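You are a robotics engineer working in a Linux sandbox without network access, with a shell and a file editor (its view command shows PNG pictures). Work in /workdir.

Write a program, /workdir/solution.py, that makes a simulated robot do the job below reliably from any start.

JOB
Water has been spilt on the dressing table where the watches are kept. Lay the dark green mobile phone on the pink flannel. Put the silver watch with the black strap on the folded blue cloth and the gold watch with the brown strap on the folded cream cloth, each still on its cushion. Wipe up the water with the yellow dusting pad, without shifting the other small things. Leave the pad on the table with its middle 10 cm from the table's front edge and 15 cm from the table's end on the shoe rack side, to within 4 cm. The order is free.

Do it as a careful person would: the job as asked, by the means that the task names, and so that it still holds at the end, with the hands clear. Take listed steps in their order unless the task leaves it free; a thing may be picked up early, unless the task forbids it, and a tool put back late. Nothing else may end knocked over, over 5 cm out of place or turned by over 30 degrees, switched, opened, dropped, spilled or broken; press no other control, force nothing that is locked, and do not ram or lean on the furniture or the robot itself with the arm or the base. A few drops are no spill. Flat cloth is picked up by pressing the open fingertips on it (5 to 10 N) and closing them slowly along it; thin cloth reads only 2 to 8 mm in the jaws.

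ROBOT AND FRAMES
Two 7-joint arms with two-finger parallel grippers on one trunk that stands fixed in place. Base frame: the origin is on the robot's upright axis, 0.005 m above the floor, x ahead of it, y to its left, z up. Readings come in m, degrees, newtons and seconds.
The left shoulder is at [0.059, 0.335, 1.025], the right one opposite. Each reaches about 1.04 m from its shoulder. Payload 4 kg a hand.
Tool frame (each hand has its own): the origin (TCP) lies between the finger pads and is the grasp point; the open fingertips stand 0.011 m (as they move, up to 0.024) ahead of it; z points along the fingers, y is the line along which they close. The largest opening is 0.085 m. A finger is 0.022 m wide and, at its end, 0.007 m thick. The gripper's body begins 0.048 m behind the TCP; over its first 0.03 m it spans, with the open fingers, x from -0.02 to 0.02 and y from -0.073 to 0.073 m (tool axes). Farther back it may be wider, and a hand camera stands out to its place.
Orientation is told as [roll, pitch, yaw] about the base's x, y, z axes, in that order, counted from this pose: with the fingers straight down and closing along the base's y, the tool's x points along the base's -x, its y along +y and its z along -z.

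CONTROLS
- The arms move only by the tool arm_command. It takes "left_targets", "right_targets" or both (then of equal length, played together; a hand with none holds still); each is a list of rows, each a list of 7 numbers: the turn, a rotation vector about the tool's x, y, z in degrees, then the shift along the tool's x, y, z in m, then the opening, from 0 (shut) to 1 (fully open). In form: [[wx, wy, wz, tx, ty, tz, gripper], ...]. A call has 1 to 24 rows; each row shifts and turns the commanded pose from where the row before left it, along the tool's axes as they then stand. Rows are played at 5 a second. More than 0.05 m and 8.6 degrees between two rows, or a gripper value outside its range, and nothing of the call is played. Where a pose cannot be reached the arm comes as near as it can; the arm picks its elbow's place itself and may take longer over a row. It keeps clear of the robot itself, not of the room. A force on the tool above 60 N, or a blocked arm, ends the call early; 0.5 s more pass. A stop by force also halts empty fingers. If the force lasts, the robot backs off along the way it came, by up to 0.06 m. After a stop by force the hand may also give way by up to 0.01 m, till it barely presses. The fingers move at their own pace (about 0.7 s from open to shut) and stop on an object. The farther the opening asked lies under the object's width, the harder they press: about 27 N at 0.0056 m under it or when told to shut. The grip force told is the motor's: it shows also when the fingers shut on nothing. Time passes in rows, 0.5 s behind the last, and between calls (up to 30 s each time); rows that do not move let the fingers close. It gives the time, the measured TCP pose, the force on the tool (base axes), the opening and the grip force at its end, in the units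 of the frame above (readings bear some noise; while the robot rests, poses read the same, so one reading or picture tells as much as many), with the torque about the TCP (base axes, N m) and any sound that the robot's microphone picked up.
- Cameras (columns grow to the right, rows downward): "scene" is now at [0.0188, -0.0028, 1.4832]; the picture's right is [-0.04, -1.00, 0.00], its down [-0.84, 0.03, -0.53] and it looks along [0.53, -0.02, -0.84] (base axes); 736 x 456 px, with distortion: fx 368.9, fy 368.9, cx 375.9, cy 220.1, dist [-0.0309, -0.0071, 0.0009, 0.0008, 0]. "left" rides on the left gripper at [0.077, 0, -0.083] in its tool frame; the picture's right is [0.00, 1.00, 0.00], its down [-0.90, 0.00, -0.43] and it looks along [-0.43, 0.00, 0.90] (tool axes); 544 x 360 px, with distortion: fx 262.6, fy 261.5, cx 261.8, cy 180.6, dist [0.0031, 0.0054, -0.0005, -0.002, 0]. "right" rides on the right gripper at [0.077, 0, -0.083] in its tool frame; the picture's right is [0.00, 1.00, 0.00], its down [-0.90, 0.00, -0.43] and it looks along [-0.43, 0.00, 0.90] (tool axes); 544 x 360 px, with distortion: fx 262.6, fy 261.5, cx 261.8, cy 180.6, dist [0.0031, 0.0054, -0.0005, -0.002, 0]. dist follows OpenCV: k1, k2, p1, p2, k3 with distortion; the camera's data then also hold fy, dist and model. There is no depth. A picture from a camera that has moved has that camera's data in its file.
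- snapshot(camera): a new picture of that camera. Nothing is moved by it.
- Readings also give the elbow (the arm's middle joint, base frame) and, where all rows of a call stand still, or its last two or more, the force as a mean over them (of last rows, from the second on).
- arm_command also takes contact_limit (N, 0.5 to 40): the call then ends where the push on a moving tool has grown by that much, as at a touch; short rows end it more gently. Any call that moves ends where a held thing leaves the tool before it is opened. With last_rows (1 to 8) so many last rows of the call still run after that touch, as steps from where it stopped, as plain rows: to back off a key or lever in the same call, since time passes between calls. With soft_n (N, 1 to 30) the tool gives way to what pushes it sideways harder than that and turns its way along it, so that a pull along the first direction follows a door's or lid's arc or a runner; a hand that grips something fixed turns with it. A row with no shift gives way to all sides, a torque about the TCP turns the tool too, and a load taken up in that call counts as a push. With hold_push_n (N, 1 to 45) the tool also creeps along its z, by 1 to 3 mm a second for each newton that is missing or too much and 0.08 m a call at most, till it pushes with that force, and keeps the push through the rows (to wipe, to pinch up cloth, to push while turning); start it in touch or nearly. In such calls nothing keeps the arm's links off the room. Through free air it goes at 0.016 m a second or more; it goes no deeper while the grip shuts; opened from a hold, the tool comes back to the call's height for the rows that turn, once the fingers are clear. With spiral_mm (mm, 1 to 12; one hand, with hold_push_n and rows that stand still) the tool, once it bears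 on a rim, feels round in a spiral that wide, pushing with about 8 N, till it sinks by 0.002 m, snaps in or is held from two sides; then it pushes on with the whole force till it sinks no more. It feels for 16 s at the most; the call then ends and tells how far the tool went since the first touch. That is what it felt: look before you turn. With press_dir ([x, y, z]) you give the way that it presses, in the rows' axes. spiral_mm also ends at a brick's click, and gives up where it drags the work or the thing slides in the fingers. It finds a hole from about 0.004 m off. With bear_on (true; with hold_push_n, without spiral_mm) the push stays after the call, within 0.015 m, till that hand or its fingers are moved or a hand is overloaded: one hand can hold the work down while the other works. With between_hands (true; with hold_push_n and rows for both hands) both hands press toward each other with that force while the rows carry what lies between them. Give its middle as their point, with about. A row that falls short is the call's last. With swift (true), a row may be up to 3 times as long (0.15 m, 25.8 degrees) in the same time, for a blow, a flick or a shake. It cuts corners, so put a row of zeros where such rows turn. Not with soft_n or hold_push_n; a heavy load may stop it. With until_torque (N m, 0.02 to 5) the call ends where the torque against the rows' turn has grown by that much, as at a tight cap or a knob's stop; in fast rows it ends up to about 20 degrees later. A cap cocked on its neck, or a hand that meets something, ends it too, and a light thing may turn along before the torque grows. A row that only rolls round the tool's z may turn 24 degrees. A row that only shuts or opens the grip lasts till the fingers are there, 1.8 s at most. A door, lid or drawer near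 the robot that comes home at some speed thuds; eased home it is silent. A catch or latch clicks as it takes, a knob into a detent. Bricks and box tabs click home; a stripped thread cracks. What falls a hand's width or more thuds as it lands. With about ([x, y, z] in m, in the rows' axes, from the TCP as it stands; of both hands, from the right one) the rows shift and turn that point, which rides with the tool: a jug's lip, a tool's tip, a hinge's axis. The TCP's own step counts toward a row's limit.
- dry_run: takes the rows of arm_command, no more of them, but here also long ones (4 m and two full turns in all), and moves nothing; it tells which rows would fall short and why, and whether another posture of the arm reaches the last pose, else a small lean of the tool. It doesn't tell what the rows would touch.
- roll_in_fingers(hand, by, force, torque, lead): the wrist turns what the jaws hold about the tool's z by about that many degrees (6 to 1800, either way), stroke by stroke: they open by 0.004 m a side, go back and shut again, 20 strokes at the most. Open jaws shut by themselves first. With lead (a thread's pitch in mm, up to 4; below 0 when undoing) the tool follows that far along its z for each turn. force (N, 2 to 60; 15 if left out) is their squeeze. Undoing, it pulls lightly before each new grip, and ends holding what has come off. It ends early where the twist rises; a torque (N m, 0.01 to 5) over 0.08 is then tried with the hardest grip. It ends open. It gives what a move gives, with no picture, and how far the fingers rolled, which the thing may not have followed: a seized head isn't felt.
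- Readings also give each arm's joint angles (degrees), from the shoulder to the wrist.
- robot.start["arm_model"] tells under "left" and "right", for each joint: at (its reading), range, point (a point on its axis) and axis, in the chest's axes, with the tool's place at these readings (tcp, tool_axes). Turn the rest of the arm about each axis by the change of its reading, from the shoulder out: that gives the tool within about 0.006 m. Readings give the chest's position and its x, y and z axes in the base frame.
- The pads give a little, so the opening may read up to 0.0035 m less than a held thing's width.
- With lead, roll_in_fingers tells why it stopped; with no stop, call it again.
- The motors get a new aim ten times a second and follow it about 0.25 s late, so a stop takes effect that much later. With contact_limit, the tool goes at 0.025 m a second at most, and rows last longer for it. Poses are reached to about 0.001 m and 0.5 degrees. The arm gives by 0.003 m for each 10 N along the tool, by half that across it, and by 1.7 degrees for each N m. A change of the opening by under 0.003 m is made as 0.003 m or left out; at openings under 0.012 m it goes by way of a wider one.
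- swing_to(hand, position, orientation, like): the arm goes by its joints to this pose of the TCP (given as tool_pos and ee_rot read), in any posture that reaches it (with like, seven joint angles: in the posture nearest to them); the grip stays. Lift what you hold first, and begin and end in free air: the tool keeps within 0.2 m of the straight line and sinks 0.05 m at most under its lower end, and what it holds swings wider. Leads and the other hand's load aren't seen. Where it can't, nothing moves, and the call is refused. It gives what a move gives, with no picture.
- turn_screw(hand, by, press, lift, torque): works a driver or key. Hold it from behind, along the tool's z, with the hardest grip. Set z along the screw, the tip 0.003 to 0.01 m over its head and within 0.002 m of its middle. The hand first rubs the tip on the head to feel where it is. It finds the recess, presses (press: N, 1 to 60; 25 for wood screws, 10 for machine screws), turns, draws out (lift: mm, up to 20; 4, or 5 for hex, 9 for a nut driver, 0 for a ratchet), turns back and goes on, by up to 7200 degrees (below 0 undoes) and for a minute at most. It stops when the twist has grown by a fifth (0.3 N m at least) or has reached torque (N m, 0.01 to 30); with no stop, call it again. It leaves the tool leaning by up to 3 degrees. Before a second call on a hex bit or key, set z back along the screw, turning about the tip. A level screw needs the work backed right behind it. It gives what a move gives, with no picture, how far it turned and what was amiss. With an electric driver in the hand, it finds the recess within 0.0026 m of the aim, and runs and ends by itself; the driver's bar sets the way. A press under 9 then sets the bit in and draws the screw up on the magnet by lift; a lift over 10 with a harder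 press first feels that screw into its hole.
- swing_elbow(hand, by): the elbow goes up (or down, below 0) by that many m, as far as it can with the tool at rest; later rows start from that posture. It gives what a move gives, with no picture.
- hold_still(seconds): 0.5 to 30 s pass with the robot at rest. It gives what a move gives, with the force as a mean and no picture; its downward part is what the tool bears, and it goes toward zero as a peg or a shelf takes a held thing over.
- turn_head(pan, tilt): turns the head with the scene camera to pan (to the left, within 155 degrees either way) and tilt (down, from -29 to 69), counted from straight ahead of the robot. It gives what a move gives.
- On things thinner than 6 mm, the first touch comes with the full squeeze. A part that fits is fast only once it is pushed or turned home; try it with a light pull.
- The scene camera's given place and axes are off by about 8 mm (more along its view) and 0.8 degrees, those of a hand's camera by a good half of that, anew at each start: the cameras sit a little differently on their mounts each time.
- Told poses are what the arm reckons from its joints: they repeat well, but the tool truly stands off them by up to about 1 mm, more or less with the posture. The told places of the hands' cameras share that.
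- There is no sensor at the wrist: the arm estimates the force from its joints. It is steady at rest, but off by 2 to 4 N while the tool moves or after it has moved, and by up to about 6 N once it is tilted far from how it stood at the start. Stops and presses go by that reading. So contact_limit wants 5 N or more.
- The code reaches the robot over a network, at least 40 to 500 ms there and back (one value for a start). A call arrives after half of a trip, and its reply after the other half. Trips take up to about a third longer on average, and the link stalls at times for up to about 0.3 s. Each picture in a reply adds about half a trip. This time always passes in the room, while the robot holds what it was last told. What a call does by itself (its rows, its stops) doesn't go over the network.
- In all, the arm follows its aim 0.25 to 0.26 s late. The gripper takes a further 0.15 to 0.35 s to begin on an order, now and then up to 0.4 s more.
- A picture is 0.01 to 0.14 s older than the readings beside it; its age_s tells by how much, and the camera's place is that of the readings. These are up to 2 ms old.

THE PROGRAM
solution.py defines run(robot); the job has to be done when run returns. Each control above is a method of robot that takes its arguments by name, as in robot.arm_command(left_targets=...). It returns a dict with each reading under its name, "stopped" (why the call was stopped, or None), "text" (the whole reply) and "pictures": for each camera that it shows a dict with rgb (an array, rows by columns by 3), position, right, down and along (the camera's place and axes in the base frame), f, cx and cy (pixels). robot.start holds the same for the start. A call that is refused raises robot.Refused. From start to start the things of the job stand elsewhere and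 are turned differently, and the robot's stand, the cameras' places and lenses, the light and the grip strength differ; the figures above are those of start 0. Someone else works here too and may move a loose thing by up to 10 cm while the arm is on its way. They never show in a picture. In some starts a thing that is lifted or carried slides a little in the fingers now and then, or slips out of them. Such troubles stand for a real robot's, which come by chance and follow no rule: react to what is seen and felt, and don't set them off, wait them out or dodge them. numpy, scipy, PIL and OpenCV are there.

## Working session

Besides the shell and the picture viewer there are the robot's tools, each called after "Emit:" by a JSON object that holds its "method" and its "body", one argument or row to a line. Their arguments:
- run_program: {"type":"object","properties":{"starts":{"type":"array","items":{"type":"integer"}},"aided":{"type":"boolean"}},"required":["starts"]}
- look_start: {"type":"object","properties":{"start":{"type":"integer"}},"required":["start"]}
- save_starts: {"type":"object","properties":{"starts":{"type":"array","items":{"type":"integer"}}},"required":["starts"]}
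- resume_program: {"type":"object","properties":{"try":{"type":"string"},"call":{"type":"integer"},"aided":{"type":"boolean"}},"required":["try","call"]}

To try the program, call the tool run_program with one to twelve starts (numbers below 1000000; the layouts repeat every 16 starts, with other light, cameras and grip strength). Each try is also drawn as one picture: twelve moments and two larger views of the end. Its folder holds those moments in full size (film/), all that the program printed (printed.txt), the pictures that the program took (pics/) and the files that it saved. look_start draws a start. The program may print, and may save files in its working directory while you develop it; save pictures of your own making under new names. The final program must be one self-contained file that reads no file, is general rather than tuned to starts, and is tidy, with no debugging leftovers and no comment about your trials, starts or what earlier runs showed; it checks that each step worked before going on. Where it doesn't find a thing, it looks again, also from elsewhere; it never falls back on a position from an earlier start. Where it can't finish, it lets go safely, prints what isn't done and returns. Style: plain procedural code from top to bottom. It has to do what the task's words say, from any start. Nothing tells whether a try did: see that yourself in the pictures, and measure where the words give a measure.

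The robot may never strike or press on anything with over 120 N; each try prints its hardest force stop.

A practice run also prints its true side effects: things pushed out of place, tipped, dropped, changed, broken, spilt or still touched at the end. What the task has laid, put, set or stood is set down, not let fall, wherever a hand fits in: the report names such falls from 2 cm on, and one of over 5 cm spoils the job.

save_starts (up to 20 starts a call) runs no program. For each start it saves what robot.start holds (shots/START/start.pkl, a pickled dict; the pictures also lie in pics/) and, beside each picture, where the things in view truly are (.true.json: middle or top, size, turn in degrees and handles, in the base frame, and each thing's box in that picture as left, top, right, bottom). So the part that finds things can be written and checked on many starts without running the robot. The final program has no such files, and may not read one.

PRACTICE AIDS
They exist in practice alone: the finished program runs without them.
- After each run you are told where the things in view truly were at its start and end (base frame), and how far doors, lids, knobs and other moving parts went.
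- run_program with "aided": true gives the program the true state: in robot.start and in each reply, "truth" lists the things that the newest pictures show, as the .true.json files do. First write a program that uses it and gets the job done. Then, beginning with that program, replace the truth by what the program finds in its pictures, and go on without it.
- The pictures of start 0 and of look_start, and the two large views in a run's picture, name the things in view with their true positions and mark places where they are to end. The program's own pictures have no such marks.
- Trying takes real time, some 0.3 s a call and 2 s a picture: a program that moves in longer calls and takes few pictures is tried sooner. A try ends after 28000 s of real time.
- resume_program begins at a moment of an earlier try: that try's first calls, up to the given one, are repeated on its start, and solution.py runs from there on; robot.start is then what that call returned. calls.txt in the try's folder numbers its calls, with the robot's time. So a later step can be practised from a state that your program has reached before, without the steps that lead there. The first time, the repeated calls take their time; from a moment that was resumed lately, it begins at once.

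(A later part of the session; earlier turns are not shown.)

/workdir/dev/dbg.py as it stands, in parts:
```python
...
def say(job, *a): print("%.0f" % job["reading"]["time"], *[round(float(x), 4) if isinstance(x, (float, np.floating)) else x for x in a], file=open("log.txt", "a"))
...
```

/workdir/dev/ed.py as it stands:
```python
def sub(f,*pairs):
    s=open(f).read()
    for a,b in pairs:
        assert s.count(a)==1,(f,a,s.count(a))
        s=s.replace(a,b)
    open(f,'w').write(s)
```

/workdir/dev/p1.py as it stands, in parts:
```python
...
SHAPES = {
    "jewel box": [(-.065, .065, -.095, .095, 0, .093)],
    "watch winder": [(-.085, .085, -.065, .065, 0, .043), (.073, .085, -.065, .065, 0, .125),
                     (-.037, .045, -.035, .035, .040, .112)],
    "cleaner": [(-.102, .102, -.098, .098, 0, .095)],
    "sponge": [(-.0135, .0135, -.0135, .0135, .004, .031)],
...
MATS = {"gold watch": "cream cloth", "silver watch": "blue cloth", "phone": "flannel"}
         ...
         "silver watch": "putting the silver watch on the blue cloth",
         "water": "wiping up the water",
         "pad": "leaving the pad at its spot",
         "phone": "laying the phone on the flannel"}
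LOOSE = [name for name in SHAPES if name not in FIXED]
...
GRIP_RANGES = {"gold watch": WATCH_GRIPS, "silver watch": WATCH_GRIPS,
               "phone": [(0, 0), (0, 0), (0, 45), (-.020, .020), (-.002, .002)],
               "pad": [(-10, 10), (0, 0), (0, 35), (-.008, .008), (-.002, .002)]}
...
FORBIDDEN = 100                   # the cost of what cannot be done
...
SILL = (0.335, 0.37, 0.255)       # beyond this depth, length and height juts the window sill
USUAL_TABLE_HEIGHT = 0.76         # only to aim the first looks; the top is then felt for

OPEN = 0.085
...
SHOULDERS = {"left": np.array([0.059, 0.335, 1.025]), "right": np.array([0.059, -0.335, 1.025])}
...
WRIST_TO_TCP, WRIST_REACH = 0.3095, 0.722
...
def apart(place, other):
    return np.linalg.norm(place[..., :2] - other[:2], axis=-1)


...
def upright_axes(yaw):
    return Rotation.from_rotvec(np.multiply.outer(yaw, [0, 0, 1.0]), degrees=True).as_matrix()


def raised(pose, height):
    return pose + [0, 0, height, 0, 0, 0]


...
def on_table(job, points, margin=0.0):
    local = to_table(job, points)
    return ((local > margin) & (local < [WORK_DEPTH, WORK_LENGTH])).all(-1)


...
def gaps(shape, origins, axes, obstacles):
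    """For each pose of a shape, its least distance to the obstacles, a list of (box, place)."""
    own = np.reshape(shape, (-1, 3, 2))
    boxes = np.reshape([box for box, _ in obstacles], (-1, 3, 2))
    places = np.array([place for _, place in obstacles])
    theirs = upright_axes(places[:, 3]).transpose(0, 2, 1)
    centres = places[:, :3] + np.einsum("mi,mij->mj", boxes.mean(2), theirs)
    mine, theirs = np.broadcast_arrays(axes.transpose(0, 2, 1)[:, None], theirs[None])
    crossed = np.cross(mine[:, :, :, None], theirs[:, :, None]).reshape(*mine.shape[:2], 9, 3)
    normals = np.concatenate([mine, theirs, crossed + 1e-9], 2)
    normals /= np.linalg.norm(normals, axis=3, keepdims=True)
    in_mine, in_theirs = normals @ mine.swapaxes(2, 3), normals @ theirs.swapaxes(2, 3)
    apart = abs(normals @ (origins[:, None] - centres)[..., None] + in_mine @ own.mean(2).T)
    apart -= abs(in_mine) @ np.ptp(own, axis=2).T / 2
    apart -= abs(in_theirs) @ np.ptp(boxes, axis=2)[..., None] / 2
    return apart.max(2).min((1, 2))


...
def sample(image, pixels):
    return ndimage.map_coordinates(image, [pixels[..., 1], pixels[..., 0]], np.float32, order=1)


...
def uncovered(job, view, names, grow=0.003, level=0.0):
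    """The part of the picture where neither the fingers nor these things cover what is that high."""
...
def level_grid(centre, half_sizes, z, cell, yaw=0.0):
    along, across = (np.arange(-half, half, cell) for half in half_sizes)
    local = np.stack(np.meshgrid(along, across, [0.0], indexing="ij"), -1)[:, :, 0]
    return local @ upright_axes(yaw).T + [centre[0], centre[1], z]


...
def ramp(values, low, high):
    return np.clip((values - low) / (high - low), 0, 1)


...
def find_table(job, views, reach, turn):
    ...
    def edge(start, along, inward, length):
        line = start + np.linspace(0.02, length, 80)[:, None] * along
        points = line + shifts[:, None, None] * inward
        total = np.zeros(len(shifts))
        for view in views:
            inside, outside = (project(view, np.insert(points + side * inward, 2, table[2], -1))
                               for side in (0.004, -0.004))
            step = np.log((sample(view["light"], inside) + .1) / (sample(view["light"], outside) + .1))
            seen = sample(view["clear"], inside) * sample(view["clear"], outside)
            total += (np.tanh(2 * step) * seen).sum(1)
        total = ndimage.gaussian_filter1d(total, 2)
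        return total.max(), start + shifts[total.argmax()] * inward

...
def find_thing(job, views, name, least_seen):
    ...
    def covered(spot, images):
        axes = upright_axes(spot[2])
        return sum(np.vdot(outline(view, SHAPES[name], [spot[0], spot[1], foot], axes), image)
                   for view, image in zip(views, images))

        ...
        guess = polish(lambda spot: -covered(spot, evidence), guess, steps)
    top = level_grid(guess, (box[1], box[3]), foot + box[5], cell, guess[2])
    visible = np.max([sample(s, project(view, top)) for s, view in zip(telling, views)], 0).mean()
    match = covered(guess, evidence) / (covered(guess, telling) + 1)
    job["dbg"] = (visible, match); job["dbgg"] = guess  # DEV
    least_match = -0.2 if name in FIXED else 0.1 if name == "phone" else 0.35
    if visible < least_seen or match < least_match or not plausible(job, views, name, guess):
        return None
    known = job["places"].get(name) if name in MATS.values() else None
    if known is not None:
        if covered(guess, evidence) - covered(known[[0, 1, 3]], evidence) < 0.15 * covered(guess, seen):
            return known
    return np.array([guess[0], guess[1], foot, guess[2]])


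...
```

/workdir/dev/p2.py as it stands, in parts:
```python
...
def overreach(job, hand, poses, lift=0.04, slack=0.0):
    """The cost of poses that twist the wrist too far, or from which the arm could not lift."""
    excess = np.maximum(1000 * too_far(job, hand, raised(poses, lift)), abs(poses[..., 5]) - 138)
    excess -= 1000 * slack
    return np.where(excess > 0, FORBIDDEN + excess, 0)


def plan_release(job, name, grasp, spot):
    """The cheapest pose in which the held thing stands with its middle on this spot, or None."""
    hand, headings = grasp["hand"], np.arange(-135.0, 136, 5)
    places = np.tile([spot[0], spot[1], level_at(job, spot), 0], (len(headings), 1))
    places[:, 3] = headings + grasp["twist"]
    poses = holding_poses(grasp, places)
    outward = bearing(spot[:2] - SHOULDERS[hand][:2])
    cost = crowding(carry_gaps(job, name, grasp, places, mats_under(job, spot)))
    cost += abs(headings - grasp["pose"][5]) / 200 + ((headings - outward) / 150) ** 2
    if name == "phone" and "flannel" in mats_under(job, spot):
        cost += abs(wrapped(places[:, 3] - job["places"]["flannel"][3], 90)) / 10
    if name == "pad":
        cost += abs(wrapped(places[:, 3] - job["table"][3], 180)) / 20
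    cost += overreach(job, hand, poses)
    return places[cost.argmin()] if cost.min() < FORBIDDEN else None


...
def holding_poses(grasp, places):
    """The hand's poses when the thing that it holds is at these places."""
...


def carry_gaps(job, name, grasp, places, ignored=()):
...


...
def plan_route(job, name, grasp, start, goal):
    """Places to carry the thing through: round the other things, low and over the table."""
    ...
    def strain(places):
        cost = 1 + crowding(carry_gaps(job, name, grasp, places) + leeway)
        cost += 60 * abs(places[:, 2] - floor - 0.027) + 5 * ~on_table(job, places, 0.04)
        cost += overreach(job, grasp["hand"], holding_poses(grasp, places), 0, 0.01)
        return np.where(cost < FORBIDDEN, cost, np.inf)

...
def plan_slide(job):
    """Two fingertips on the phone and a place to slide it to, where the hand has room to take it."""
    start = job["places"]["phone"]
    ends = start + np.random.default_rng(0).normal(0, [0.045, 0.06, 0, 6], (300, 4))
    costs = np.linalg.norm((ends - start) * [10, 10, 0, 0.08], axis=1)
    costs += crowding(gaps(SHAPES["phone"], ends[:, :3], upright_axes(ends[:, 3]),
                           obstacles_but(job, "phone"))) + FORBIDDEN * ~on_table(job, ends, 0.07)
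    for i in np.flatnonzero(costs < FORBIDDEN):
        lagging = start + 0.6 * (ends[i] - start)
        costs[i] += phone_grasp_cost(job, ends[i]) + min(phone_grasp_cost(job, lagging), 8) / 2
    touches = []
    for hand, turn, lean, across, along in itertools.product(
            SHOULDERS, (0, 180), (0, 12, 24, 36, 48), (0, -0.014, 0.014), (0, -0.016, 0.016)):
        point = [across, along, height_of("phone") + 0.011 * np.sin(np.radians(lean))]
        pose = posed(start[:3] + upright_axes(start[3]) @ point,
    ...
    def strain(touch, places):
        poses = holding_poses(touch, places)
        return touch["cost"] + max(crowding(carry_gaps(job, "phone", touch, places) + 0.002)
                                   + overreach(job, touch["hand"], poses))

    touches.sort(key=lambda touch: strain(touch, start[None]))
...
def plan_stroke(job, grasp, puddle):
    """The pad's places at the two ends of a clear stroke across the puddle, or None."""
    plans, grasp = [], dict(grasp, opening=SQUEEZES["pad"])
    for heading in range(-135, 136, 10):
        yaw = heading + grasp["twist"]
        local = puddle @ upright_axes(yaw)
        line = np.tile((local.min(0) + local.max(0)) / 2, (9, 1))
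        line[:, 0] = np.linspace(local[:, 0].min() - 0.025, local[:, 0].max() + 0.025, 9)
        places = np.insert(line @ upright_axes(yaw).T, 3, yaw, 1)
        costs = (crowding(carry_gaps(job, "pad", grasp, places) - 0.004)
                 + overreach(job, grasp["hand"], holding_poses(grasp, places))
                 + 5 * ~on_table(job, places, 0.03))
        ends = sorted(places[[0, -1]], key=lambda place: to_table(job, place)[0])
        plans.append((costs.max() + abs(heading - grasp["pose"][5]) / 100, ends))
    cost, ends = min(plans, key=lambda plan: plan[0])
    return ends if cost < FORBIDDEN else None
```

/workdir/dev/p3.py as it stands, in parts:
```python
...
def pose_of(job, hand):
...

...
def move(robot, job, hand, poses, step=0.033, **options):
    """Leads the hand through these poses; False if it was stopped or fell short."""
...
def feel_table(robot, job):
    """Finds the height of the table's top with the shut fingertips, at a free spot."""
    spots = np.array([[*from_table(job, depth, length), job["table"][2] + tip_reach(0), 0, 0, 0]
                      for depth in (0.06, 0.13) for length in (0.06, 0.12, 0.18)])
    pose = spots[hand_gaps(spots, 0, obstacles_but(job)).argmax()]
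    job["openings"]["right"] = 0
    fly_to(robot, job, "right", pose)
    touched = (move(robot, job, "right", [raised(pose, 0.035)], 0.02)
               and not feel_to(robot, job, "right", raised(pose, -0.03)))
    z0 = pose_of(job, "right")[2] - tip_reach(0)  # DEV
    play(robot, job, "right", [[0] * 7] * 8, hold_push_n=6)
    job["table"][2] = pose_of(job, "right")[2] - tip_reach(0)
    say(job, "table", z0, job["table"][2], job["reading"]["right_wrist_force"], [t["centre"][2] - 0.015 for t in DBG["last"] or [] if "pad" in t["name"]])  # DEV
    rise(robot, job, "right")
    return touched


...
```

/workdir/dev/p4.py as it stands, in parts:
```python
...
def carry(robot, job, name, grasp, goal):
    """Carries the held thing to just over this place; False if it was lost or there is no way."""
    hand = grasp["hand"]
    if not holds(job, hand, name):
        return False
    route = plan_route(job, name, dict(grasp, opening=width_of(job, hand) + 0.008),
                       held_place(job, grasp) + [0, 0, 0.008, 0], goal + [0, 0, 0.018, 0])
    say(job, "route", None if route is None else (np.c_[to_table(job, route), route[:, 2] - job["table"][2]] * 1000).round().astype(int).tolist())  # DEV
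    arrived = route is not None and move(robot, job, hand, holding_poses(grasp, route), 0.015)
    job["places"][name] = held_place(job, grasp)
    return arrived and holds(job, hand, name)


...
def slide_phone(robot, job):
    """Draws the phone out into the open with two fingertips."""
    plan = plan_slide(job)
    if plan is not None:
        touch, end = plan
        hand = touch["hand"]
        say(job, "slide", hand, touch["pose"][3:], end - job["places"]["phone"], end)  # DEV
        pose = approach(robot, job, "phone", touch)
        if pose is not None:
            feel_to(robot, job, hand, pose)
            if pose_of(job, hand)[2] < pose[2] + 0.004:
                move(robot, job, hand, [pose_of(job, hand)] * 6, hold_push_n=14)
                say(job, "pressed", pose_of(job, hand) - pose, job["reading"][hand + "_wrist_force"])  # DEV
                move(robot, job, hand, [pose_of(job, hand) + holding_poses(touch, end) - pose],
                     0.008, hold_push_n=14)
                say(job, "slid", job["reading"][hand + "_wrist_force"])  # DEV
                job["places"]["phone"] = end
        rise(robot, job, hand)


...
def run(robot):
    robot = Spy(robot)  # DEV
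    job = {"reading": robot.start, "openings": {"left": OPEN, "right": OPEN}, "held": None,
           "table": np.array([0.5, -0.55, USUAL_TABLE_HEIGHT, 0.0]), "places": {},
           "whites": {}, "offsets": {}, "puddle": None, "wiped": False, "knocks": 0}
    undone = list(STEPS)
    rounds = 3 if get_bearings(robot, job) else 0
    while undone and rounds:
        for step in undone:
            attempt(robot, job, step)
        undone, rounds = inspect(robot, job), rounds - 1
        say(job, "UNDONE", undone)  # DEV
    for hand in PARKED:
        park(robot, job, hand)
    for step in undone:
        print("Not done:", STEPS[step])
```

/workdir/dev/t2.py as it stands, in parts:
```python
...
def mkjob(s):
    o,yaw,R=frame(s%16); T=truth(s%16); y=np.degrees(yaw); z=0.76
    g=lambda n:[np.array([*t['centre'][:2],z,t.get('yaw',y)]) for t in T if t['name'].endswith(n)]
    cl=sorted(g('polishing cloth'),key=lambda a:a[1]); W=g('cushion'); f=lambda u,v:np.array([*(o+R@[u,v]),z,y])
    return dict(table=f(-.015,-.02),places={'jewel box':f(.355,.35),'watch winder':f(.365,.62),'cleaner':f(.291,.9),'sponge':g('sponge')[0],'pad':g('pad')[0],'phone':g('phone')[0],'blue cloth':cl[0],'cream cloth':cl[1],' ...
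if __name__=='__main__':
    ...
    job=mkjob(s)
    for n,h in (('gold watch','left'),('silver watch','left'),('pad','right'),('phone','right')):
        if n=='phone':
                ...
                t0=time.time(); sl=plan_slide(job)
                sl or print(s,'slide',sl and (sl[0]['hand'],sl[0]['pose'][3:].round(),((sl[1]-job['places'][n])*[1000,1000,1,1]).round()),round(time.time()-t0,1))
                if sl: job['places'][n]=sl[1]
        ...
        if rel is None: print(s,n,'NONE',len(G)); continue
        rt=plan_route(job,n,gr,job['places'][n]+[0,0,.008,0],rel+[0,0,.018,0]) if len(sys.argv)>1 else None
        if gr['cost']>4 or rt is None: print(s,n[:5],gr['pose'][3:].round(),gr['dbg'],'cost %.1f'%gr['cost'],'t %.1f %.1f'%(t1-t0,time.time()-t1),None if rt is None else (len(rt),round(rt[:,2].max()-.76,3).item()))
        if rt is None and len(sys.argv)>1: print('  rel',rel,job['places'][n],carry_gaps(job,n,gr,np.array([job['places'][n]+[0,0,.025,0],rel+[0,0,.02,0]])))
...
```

View /workdir/dev/m.png

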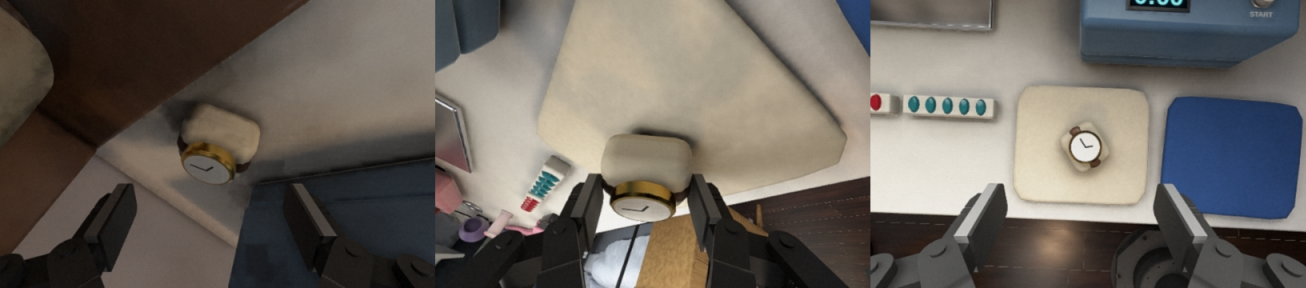

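```bash
cd /workdir/dev && python3 - <<'E'
from ed import sub
sub('p1.py',('''         "water": "wiping up the water",
         "pad": "leaving the pad at its spot",
         "phone": "laying the phone on the flannel"}''','''         "phone": "laying the phone on the flannel",
         "water": "wiping up the water",
         "pad": "leaving the pad at its spot"}'''))
sub('p2.py',
('''def plan_release(''','''def over_water(job, name, places):
    """Whether a thing that must stay dry would be in or over the puddle at these places."""
    if job["puddle"] is None or name == "pad":
        return np.zeros(len(places), bool)
    local = (job["puddle"][::10] - places[:, None, :3]) @ upright_axes(places[:, 3])
    return (abs(local[..., :2]) - 0.012 < SHAPES[name][0][1:4:2]).all(2).any(1)


def plan_release('''),
('''+ 5 * ~on_table(job, places, 0.04)
''','''+ 5 * ~on_table(job, places, 0.04)
        cost += 2 * over_water(job, name, places)
'''),
('''    costs = np.linalg.norm((ends - start) * [10, 10, 0, 0.08], axis=1)
''','''    costs = np.linalg.norm((ends - start) * [10, 10, 0, 0.08], axis=1)
    costs += FORBIDDEN * over_water(job, "phone", ends)
'''),
('''                                   + overreach(job, touch["hand"], poses))''','''                                   + overreach(job, touch["hand"], poses)
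                                   + FORBIDDEN * over_water(job, "phone", places))'''),
('''    for heading in range(-135, 136, 10):
        yaw''','''    for heading, before, beyond in itertools.product(range(-135, 136, 10), *[(0.025, -0.005)] * 2):
        yaw'''),
('local[:, 0].min() - 0.025, local[:, 0].max() + 0.025, 9)','local[:, 0].min() - before, local[:, 0].max() + beyond, 9)'),
('''                 + 5 * ~on_table(job, places, 0.03))''','''                 + 5 * ~on_table(job, places, 0.03) + 400 * (0.05 - before - beyond))'''),
)
sub('p4.py',
('''    arrived = route is not None and move(robot, job, hand, holding_poses(grasp, route), 0.015)
''','''    sag = 0.03 * np.radians(abs(grasp["pose"][3]))
    arrived = route is not None and move(robot, job, hand,
                                         raised(holding_poses(grasp, route), sag), 0.015)
'''),
('''                move(robot, job, hand, [pose_of(job, hand)] * 6, hold_push_n=14)
                say(job, "pressed", pose_of(job, hand) - pose, job["reading"][hand + "_wrist_force"])  # DEV
                move(robot, job, hand, [pose_of(job, hand) + holding_poses(touch, end) - pose],
                     0.008, hold_push_n=14)
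''','''                here = pose_of(job, hand)
                move(robot, job, hand, [here] * 5 + [here + holding_poses(touch, end) - pose],
                     0.008, hold_push_n=12)
'''))
sub('t2.py',("('pad','right'),('phone','right'))","('phone','right'),('pad','right'))"),
("return dict(table=f(-.015,-.02),","return dict(puddle=level_grid(f(.087,.495),(.025,.02),z,.0015,y).reshape(-1,3),table=f(-.015,-.02),"),
("sl or print(s,'slide'","print(s,'slide'"),
("if gr['cost']>4 or rt is None: print","if n=='pad': e=plan_stroke(job,gr,job['puddle']); (e is None or apart(*e)<.085) and print(s,'stroke',e)\n        if n=='phone' and rt is not None: print(s,'phone gap',round(1000*min(carry_gaps(job,n,gr,np.linspace(a,b,9)).min() for a,b in zip(rt,rt[1:]))),'h',round(1000*(rt[:,2].max()-.76)),end='; ')\n        if gr['cost']>7 or rt is None: print"))
E
python3 t2.py r | sed 's/array//g; s/  */ /g'
```

```text
0 slide ('right', ([ 0., 0., -8.]), ([-5., 87., 0., 2.])) 1.5
0 phone gap 15 h 60; 1 slide ('right', ([ 0., 24., 15.]), ([-60., 55., 0., 7.])) 1.4
1 phone gap 11 h 60; 2 phone gap 11 h 60; 3 phone gap 13 h 60; 4 phone gap 6 h 44; 5 phone gap 6 h 44; 6 slide ('right', ([ 0., 0., 21.]), ([-25., -9., 0., 5.])) 1.4
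6 phone gap 13 h 60; 7 slide ('right', ([ 0., 0., -13.]), ([-30., 56., 0., 12.])) 1.6
7 phone gap 14 h 44; 8 phone gap 14 h 60; 9 slide ('right', ([ 0., 12., 4.]), ([-61., -23., 0., 1.])) 1.5
9 phone gap 15 h 60; 10 phone gap 6 h 60; 11 phone gap 12 h 60; 12 slide ('right', ([ 0., 0., -1.]), ([-34., 55., 0., 0.])) 1.6
12 phone gap 9 h 44; 13 slide ('right', ([ 0., 0., -10.]), ([-21., 17., 0., -1.])) 1.7
13 phone gap 13 h 60; 14 gold [ -20. -25. -125.] (1, ([ 14., -20., -25., 0., -8.]), 9) cost 14.7 t 1.3 0.2 (5, 0.044)
14 phone gap 10 h 60; 15 phone gap 15 h 60; 
```

```bash
cd /workdir/dev && python3 - <<'E'
from ed import sub
sub('p1.py',('''         "phone": "laying the phone on the flannel",
         "water": "wiping up the water",
         "pad": "leaving the pad at its spot"}''','''         "water": "wiping up the water",
         "pad": "leaving the pad at its spot",
         "phone": "laying the phone on the flannel"}'''))
sub('p2.py',
('''    for heading, before, beyond in itertools.product(range(-135, 136, 10), *[(0.025, -0.005)] * 2):
''','''    for heading in range(-135, 136, 10):
'''),
('local[:, 0].min() - before, local[:, 0].max() + beyond, 9)','local[:, 0].min() - 0.025, local[:, 0].max() + 0.025, 9)'),
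(''' + 400 * (0.05 - before - beyond))''',''')'''))
sub('t2.py',("('phone','right'),('pad','right'))","('pad','right'),('phone','right'))"),("(e is None or apart(*e)<.085) and print(s,'stroke',e)","e is None and print(s,'stroke',e); job['puddle']=job['puddle'] if e is None else None"),("print(s,'slide'","sl or print(s,'slide'"),("plan_route(job,n,gr,","plan_route(job,n,dict(gr,opening=.076) if n=='phone' else gr,"))
E
python3 t2.py r | sed 's/array//g; s/  */ /g'; echo; grep -h -A1 'phone shut' ../runs/01[56]*/log.txt | grep route | python3 -c "
import sys
print([max(p[2] for p in eval(l.split('route')[1])) for l in sys.stdin])"
```

```text
0 phone gap 10 h 24; 1 phone gap 16 h 24; 2 phone gap 13 h 24; 3 phone gap 13 h 30; 4 phone gap 6 h 24; 5 phone gap 6 h 24; 6 stroke None
6 phone gap 15 h 24; 7 phone gap 7 h 24; 8 phone gap 10 h 44; 9 phone gap 13 h 24; 10 phone gap 8 h 24; 11 stroke None
11 phone gap 13 h 24; 12 phone gap 14 h 24; 13 phone gap 13 h 24; 14 gold [ -20. -25. -125.] (1, ([ 14., -20., -25., 0., -8.]), 9) cost 14.7 t 1.3 0.2 (5, 0.044)
14 phone gap 12 h 30; 15 phone gap 9 h 44; 
[44, 24, 24, 44, 24, 30, 24, 24, 24, 30, 30, 24, 24, 24, 24, 24]
```

```bash
cd /workdir/dev && python3 - <<'E'
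from ed import sub
sub('p1.py',
('''USUAL_TABLE_HEIGHT = 0.76         # only to aim the first looks; the top is then felt for
''','''TABLE_SEARCH = (0.5, -0.55, 0.76, 0.0)    # the middle of the search for the table's front corner
'''),
('''    apart = abs(normals @ (origins[:, None] - centres)[..., None] + in_mine @ own.mean(2).T)
    apart -= abs(in_mine) @ np.ptp(own, axis=2).T / 2
    apart -= abs(in_theirs) @ np.ptp(boxes, axis=2)[..., None] / 2
    return apart.max(2).min((1, 2))''','''    space = abs(normals @ (origins[:, None] - centres)[..., None] + in_mine @ own.mean(2).T)
    space -= abs(in_mine) @ np.ptp(own, axis=2).T / 2
    space -= abs(in_theirs) @ np.ptp(boxes, axis=2)[..., None] / 2
    return space.max(2).min((1, 2))'''))
sub('p3.py',('[[0] * 7] * 8, hold_push_n=6)','[[0] * 7] * 16, hold_push_n=6)'))
sub('p4.py',('np.array([0.5, -0.55, USUAL_TABLE_HEIGHT, 0.0])','np.array(TABLE_SEARCH)'))
E
cat > rel.sh <<'E'
#!/bin/bash
cd /workdir/dev && cat p1.py p2.py p3.py p4.py | grep -v '# DEV$' > ../solution.py && python3 -m py_compile ../solution.py && wc ../solution.py && grep -n -i -E 'dbg|say\(|DEV|truth|pickle' ../solution.py
E
chmod +x rel.sh; ./rel.sh; awk 'length>100{print FILENAME":"FNR": "length}' ../solution.py | tr '\n' ' '; python3 -m pyflakes ../solution.py 2>&1 | head; python3 - <<'E'
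import ast,re
s=open('/workdir/solution.py').read(); t=ast.parse(s)
names=[n.name for n in t.body if isinstance(n,ast.FunctionDef)]+[x.id for n in t.body if isinstance(n,ast.Assign) for x in ast.walk(n.targets[0]) if isinstance(x,ast.Name)]
print('unused',[n for n in names if len(re.findall(r'\b'+n+r'\b',s))<2])
E
awk 'length>100' ../solution.py
```

```text
 1193  6974 55946 ../solution.py
../solution.py:34: 101 ../solution.py:228: 101 ../solution.py:255: 103 ../solution.py:276: 101 ../solution.py:296: 102 ../solution.py:334: 101 ../solution.py:345: 103 ../solution.py:409: 104 ../solution.py:417: 102 ../solution.py:502: 103 ../solution.py:511: 103 ../solution.py:521: 101 ../solution.py:607: 102 ../solution.py:694: 101 ../solution.py:993: 101 
python3.13: No module named pyflakes
unused ['run']
    "jewel box": [(-.120, -.065, -.077, -.040, .027, .046), (-.077, -.065, -.016, .016, .070, .092)],
    """The part of the picture where neither the fingers nor these things cover what is that high."""
    """Adds redness and blueness against the table's white, brightness against its level, and glare."""
        # Daylight and lamplight move redness and blueness opposite ways; the cloth lowers their sum.
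    return np.maximum(np.min([ramp(*sign) for sign in signs], 0), (glare[..., 0] - glare[..., 1]) / 2)
    """Refits the table's front edge and shoe rack end within this reach and turn of the estimate."""
            step = np.log((sample(view["light"], inside) + .1) / (sample(view["light"], outside) + .1))
        if covered(guess, evidence) - covered(known[[0, 1, 3]], evidence) < 0.15 * covered(guess, seen):
    shade = sample(cv2.GaussianBlur(np.log(view["rgb"][..., 2] + np.float32(8)), (0, 0), 0.6), pixels)
        bare = (sample(uncovered(job, view, SHAPES, 0.008), pixels) > 0.9) & on_table(job, grid, 0.008)
                if 0.025 < step < 0.2 and shade[patch].std() < 0.06 and abs(tint[patch].mean()) < 0.17:
    stretch = np.linalg.norm(poses[..., :3] - WRIST_TO_TCP * axes[..., 2] - SHOULDERS[hand], axis=-1)
    """The poses, openings and costs of grasps on this side, for rows of choices as in GRIP_RANGES."""
    """Two fingertips on the phone and a place to slide it to, where the hand has room to take it."""
    """Brings the open hand to just over its grasp; the pose to go on to, or None if it has moved."""
```

```bash
cd /workdir/dev && python3 - <<'E'
from ed import sub
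sub('p1.py',
('''.027, .046), (-.077, -.065''','''.027, .046),
                  (-.077, -.065'''),
('"""The part of the picture where neither the fingers nor these things cover what is that high."""','"""Where in the picture neither the gripper nor these things hide what lies at this level."""'),
('''"""Adds redness and blueness against the table's white, brightness against its level, and glare."""''','''"""Adds redness, blueness and brightness, each against the bare table's, and the glare."""'''),
("# Daylight and lamplight move redness and blueness opposite ways; the cloth lowers their sum.","# The light's tint moves redness and blueness opposite ways; the cloth lowers their sum."),
('''    return np.maximum(np.min([ramp(*sign) for sign in signs], 0), (glare[..., 0] - glare[..., 1]) / 2)
''','''    only_red_clipped = glare[..., 0] - glare[..., 1]
    return np.maximum(np.min([ramp(*sign) for sign in signs], 0), only_red_clipped / 2)
'''),
('''"""Refits the table's front edge and shoe rack end within this reach and turn of the estimate."""''','''"""Refits the table's front edge and shoe rack end, within this reach and turn."""'''),
('''            step = np.log((sample(view["light"], inside) + .1) / (sample(view["light"], outside) + .1))
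''','''            ratio = (sample(view["light"], inside) + .1) / (sample(view["light"], outside) + .1)
'''),
('np.tanh(2 * step) * seen','np.tanh(2 * np.log(ratio)) * seen'),
('''    known = job["places"].get(name) if name in MATS.values() else None
    if known is not None:
        if covered(guess, evidence) - covered(known[[0, 1, 3]], evidence) < 0.15 * covered(guess, seen):
            return known
''','''    if name in MATS.values() and name in job["places"]:
        gain = covered(guess, evidence) - covered(job["places"][name][[0, 1, 3]], evidence)
        if gain < 0.15 * covered(guess, seen):
            return job["places"][name]
'''),
('''    shade = sample(cv2.GaussianBlur(np.log(view["rgb"][..., 2] + np.float32(8)), (0, 0), 0.6), pixels)
''','''    shade = np.log(view["rgb"][..., 2] + np.float32(8))
    shade = sample(cv2.GaussianBlur(shade, (0, 0), 0.6), pixels)
'''),
('''        bare = (sample(uncovered(job, view, SHAPES, 0.008), pixels) > 0.9) & on_table(job, grid, 0.008)
''','''        bare = sample(uncovered(job, view, SHAPES, 0.008), pixels) > 0.9
        bare &= on_table(job, grid, 0.008)
'''),
('''                if 0.025 < step < 0.2 and shade[patch].std() < 0.06 and abs(tint[patch].mean()) < 0.17:
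''','''                plain = shade[patch].std() < 0.06 and abs(tint[patch].mean()) < 0.17
                if plain and 0.025 < step < 0.2:
'''))
sub('p2.py',
('''    stretch = np.linalg.norm(poses[..., :3] - WRIST_TO_TCP * axes[..., 2] - SHOULDERS[hand], axis=-1)
''','''    wrists = poses[..., :3] - WRIST_TO_TCP * axes[..., 2]
    stretch = np.linalg.norm(wrists - SHOULDERS[hand], axis=-1)
'''),
('"""The poses, openings and costs of grasps on this side, for rows of choices as in GRIP_RANGES."""','"""The poses, openings and costs of grasps on this side, for choices as in GRIP_RANGES."""'),
('"""Two fingertips on the phone and a place to slide it to, where the hand has room to take it."""','"""Two fingertips on the phone, and a place to slide it to with room to take it; or None."""'))
sub('p4.py',('"""Brings the open hand to just over its grasp; the pose to go on to, or None if it has moved."""','"""Brings the open hand just over its grasp; the pose to go to, or None if the thing moved."""'))
E
./rel.sh; awk 'length>100' ../solution.py; ls ../runs/016_start109 ../runs/016_start109/pics | head -14 | tr '\n' ' '; sed -n '20,23p' ../runs/016_start102/calls.txt | cut -c1-200; grep -c -i 'left the tool' ../runs/016_start102/calls.txt; cat $(ls ../runs/016_start109/pics/*right.json | head -2 | tail -1) | cut -c1-400 | tr -d ' \n'; md5sum ../solution.py
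```

```text
 1199  6974 56042 ../solution.py
../runs/016_start109: calls.txt film film.png log.txt pics printed.txt solution.py views.pkl  ../runs/016_start109/pics: 000_left.json 000_left.png 000_right.json 20 51.9 s arm_command
21 57.1 s arm_command
22 59.6 s arm_command
23 61.9 s arm_command
0
{"position":[0.7414,-0.3354,1.1419],"right":[-0.004,-1.0,-0.002],"down":[-1.0,0.004,-0.0026],"along":[0.0026,0.002,-1.0],"f":262.6,"cx":261.8,"cy":180.6,"fy":261.5,"dist":[0.0031,0.0054,-0.0005,-0.002,0],"model":"radial","age_s":0.024}12a16dd7bcfe416c7f61f908a6b2c4f5  ../solution.py
```

Emit:
{"method": "run_program", "body": {
  "starts": [1600,1617,1634,1651,1668,1685,1702,1719,1736,1753,1774,1791]
}}

```text
start 1600: the program ran to its end; ended at 355 s after 141 calls; force stops 0; side effects: none; picture: runs/017_start1600/film.png
truly, at the start (base frame, m): mobile phone middle [0.671, -0.189, 0.756], turned -8.0 degrees; make-up flannel middle [0.838, -0.349, 0.755], its own corners [[0.751, -0.432, 0.755], [0.917, -0.437, 0.755], [0.924, -0.269, 0.755], [0.756, -0.265, 0.755]], 100% lying open; automatic watch on its cushion middle [0.793, 0.033, 0.771], turned 172.0 degrees; polishing cloth middle [0.546, 0.313, 0.758], turned 3.0 degrees; automatic watch on its cushion middle [0.681, 0.176, 0.771], turned 124.0 degrees; polishing cloth middle [0.535, 0.502, 0.758], turned 3.0 degrees; dusting pad middle [0.568, -0.217, 0.767]; dressing table top [0.714, 0.603, 0.752], turned 3.0 degrees; ultrasonic cleaner start button middle [0.681, 0.361, 0.844], slid to -0.0 (shut 0.0, open 0.004); watch winder power switch middle [0.774, 0.16, 0.8], slid to 0.0 (shut 0.0, open 0.028); make-up sponge middle [0.559, -0.09, 0.77]; watch winder cup middle [0.842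, 0.15, 0.833], turned to -0.0 degrees (shut 0.0, open 360.0); ultrasonic cleaner lid middle [0.769, 0.426, 0.846], turned to -0.0 degrees (shut 0.0, open 100.0); watch winder middle [0.836, 0.149, 0.814], turned -87.0 degrees; ultrasonic cleaner middle [0.747, 0.425, 0.797], turned -87.0 degrees; musical jewel box crank middle [0.756, -0.192, 0.788], turned to 0.0 degrees (shut 0.0, open 360.0)
truly, at the end (base frame, m): mobile phone middle [0.843, -0.346, 0.762], turned -90.0 degrees; make-up flannel middle [0.838, -0.349, 0.755], its own corners [[0.751, -0.432, 0.755], [0.917, -0.437, 0.755], [0.924, -0.269, 0.755], [0.756, -0.265, 0.755]], 100% lying open; automatic watch on its cushion middle [0.543, 0.311, 0.783], turned -150.0 degrees; polishing cloth middle [0.546, 0.313, 0.758], turned 3.0 degrees; automatic watch on its cushion middle [0.537, 0.503, 0.783], turned 125.0 degrees; polishing cloth middle [0.535, 0.502, 0.758], turned 3.0 degrees; dusting pad middle [0.587, -0.353, 0.767]; dressing table top [0.714, 0.603, 0.752], turned 3.0 degrees; ultrasonic cleaner start button middle [0.681, 0.361, 0.844], slid to -0.0 (shut 0.0, open 0.004); stand of gel nail tips middle [0.565, 0.669, 0.762], turned -87.0 degrees; ultrasonic cleaner lid middle [0.769, 0.426, 0.846], turned to -0.0 degrees (shut 0.0, open 100.0); ultrasonic cleaner middle [0.747, 0.425, 0.797], turned -87.0 degrees; nail lamp start button middle [0.765, 0.676, 0.856], slid to -0.0 (shut 0.0, open 0.004)
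truly, parts that move: ultrasonic cleaner start button slides from 0 (shut) to 4 (open) mm: -0 at the start, -0 to -0 on the way, -0 at the end; watch winder power switch slides from 0 (shut) to 28 (open) mm: 0 at the start, 0 to 0 on the way, 0 at the end; watch winder cup turns from 0 (shut) to 360 (open) degrees: -0 at the start, -0 to -0 on the way, -0 at the end; ultrasonic cleaner lid turns from 0 (shut) to 100 (open) degrees: -0 at the start, -0 to -0 on the way, -0 at the end; musical jewel box crank turns from 0 (shut) to 360 (open) degrees: 0 at the start, 0 to 0 on the way, 0 at the end; nail lamp start button slides from 0 (shut) to 4 (open) mm: -0 at the start, -0 to -0 on the way, -0 at the end; musical jewel box lid turns from 0 (shut) to 100 (open) degrees: -0 at the start, -0 to -0 on the way, -0 at the end; right dressing chest jewellery drawer slides from 0 (shut) to 360 (open) mm: 0 at the start, 0 to 0 on the way, 0 at the end

start 1617: the program ran to its end; ended at 349 s after 152 calls; force stops 0; side effects: none; picture: runs/017_start1617/film.png
truly, at the start (base frame, m): mobile phone middle [0.75, -0.145, 0.758], turned 15.0 degrees; make-up flannel middle [0.879, -0.348, 0.757], its own corners [[0.795, -0.435, 0.757], [0.961, -0.433, 0.757], [0.962, -0.266, 0.757], [0.794, -0.268, 0.757]], 100% lying open; automatic watch on its cushion middle [0.717, 0.173, 0.773], turned -69.0 degrees; polishing cloth middle [0.564, 0.302, 0.76], turned 5.0 degrees; automatic watch on its cushion middle [0.765, 0.248, 0.773], turned -75.0 degrees; polishing cloth middle [0.546, 0.492, 0.76], turned 5.0 degrees; dusting pad middle [0.604, -0.226, 0.769]; dressing table top [0.721, 0.599, 0.754], turned 5.0 degrees; make-up sponge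 middle [0.591, -0.1, 0.772]; watch winder power switch middle [0.796, 0.158, 0.802], slid to 0.0 (shut 0.0, open 0.028); musical jewel box crank middle [0.791, -0.194, 0.79], turned to 0.0 degrees (shut 0.0, open 360.0); watch winder cup middle [0.865, 0.15, 0.835], turned to -0.0 degrees (shut 0.0, open 360.0); ultrasonic cleaner middle [0.76, 0.422, 0.799], turned -85.0 degrees; ultrasonic cleaner lid middle [0.782, 0.424, 0.848], turned to -0.0 degrees (shut 0.0, open 100.0); musical jewel box lid middle [0.866, -0.121, 0.845], turned to -0.0 degrees (shut 0.0, open 100.0); watch winder middle [0.859, 0.15, 0.816], turned -85.0 degrees
truly, at the end (base frame, m): mobile phone middle [0.875, -0.346, 0.764], turned 90.0 degrees; make-up flannel middle [0.879, -0.348, 0.757], its own corners [[0.795, -0.435, 0.757], [0.961, -0.433, 0.757], [0.962, -0.266, 0.757], [0.794, -0.268, 0.757]], 100% lying open; automatic watch on its cushion middle [0.561, 0.302, 0.785], turned -69.0 degrees; polishing cloth middle [0.564, 0.302, 0.76], turned 5.0 degrees; automatic watch on its cushion middle [0.545, 0.493, 0.785], turned -40.0 degrees; polishing cloth middle [0.546, 0.492, 0.76], turned 5.0 degrees; dusting pad middle [0.628, -0.361, 0.769]; dressing table top [0.721, 0.599, 0.754], turned 5.0 degrees; ultrasonic cleaner start button middle [0.696, 0.355, 0.846], slid to -0.0 (shut 0.0, open 0.004); stand of gel nail tips middle [0.57, 0.66, 0.764], turned -85.0 degrees; ultrasonic cleaner lid middle [0.782, 0.424, 0.848], turned to -0.0 degrees (shut 0.0, open 100.0); ultrasonic cleaner middle [0.76, 0.422, 0.799], turned -85.0 degrees; nail lamp start button middle [0.769, 0.674, 0.858], slid to -0.0 (shut 0.0, open 0.004)
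truly, parts that move: watch winder power switch slides from 0 (shut) to 28 (open) mm: 0 at the start, 0 to 0 on the way, 0 at the end; musical jewel box crank turns from 0 (shut) to 360 (open) degrees: 0 at the start, 0 to 0 on the way, 0 at the end; watch winder cup turns from 0 (shut) to 360 (open) degrees: -0 at the start, -0 to -0 on the way, -0 at the end; ultrasonic cleaner lid turns from 0 (shut) to 100 (open) degrees: -0 at the start, -0 to -0 on the way, -0 at the end; musical jewel box lid turns from 0 (shut) to 100 (open) degrees: -0 at the start, -0 to -0 on the way, -0 at the end; nail lamp start button slides from 0 (shut) to 4 (open) mm: -0 at the start, -0 to -0 on the way, -0 at the end; ultrasonic cleaner start button slides from 0 (shut) to 4 (open) mm: -0 at the start, -0 to -0 on the way, -0 at the end; right dressing chest jewellery drawer slides from 0 (shut) to 360 (open) mm: 0 at the start, 0 to 0 on the way, 0 at the end

start 1634: the program ran to its end; ended at 383 s after 140 calls; force stops 0; side effects: none; picture: runs/017_start1634/film.png
truly, at the start (base frame, m): mobile phone middle [0.655, -0.223, 0.771], turned 169.0 degrees; make-up flannel middle [0.836, -0.429, 0.769], its own corners [[0.747, -0.511, 0.769], [0.914, -0.518, 0.769], [0.923, -0.351, 0.769], [0.756, -0.344, 0.769]], 100% lying open; automatic watch on its cushion middle [0.501, 0.1, 0.786], turned 117.0 degrees; polishing cloth middle [0.555, 0.237, 0.772], turned 2.0 degrees; automatic watch on its cushion middle [0.794, -0.041, 0.786], turned 81.0 degrees; polishing cloth middle [0.551, 0.45, 0.772], turned 91.0 degrees; dusting pad middle [0.568, -0.293, 0.782]; dressing table top [0.728, 0.525, 0.766], turned 2.0 degrees; ultrasonic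 cleaner start button middle [0.69, 0.283, 0.859], slid to -0.0 (shut 0.0, open 0.004); make-up sponge middle [0.562, -0.166, 0.785]; musical jewel box crank middle [0.756, -0.271, 0.802], turned to 0.0 degrees (shut 0.0, open 360.0); watch winder power switch middle [0.78, 0.08, 0.814], slid to 0.0 (shut 0.0, open 0.028); musical jewel box lid middle [0.835, -0.201, 0.857], turned to -0.0 degrees (shut 0.0, open 100.0); ultrasonic cleaner lid middle [0.779, 0.347, 0.86], turned to -0.0 degrees (shut 0.0, open 100.0); ultrasonic cleaner middle [0.757, 0.346, 0.811], turned -88.0 degrees; watch winder cup middle [0.848, 0.069, 0.847], turned to -0.0 degrees (shut 0.0, open 360.0)
truly, at the end (base frame, m): mobile phone middle [0.842, -0.428, 0.776], turned -90.0 degrees; make-up flannel middle [0.836, -0.429, 0.769], its own corners [[0.747, -0.511, 0.769], [0.914, -0.518, 0.769], [0.923, -0.351, 0.769], [0.756, -0.344, 0.769]], 100% lying open; automatic watch on its cushion middle [0.553, 0.238, 0.798], turned 119.0 degrees; polishing cloth middle [0.555, 0.237, 0.772], turned 2.0 degrees; automatic watch on its cushion middle [0.546, 0.444, 0.798], turned 72.0 degrees; polishing cloth middle [0.551, 0.45, 0.772], turned 91.0 degrees; dusting pad middle [0.587, -0.428, 0.781]; dressing table top [0.728, 0.525, 0.766], turned 2.0 degrees; stand of gel nail tips middle [0.58, 0.593, 0.776], turned -88.0 degrees; ultrasonic cleaner start button middle [0.69, 0.283, 0.859], slid to -0.0 (shut 0.0, open 0.004); stand of gel nail tips middle [0.574, 0.718, 0.776], turned -88.0 degrees; nail lamp start button middle [0.78, 0.597, 0.871], slid to -0.0 (shut 0.0, open 0.004); ultrasonic cleaner lid middle [0.779, 0.347, 0.86], turned to -0.0 degrees (shut 0.0, open 100.0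); ultrasonic cleaner middle [0.757, 0.346, 0.811], turned -88.0 degrees; blusher compact lid middle [0.5, 0.8, 0.786], turned to -0.0 degrees (shut 0.0, open 100.0); make-up sponge middle [0.562, -0.166, 0.785]
truly, parts that move: ultrasonic cleaner start button slides from 0 (shut) to 4 (open) mm: -0 at the start, -0 to -0 on the way, -0 at the end; musical jewel box crank turns from 0 (shut) to 360 (open) degrees: 0 at the start, 0 to 0 on the way, 0 at the end; watch winder power switch slides from 0 (shut) to 28 (open) mm: 0 at the start, 0 to 0 on the way, 0 at the end; musical jewel box lid turns from 0 (shut) to 100 (open) degrees: -0 at the start, -0 to -0 on the way, -0 at the end; ultrasonic cleaner lid turns from 0 (shut) to 100 (open) degrees: -0 at the start, -0 to -0 on the way, -0 at the end; watch winder cup turns from 0 (shut) to 360 (open) degrees: -0 at the start, -0 to -0 on the way, -0 at the end; nail lamp start button slides from 0 (shut) to 4 (open) mm: -0 at the start, -0 to -0 on the way, -0 at the end; blusher compact lid turns from 0 (shut) to 100 (open) degrees: -0 at the start, -0 to -0 on the way, -0 at the end

start 1651: the program ran to its end; ended at 299 s after 130 calls; force stops 0; side effects: none; picture: runs/017_start1651/film.png
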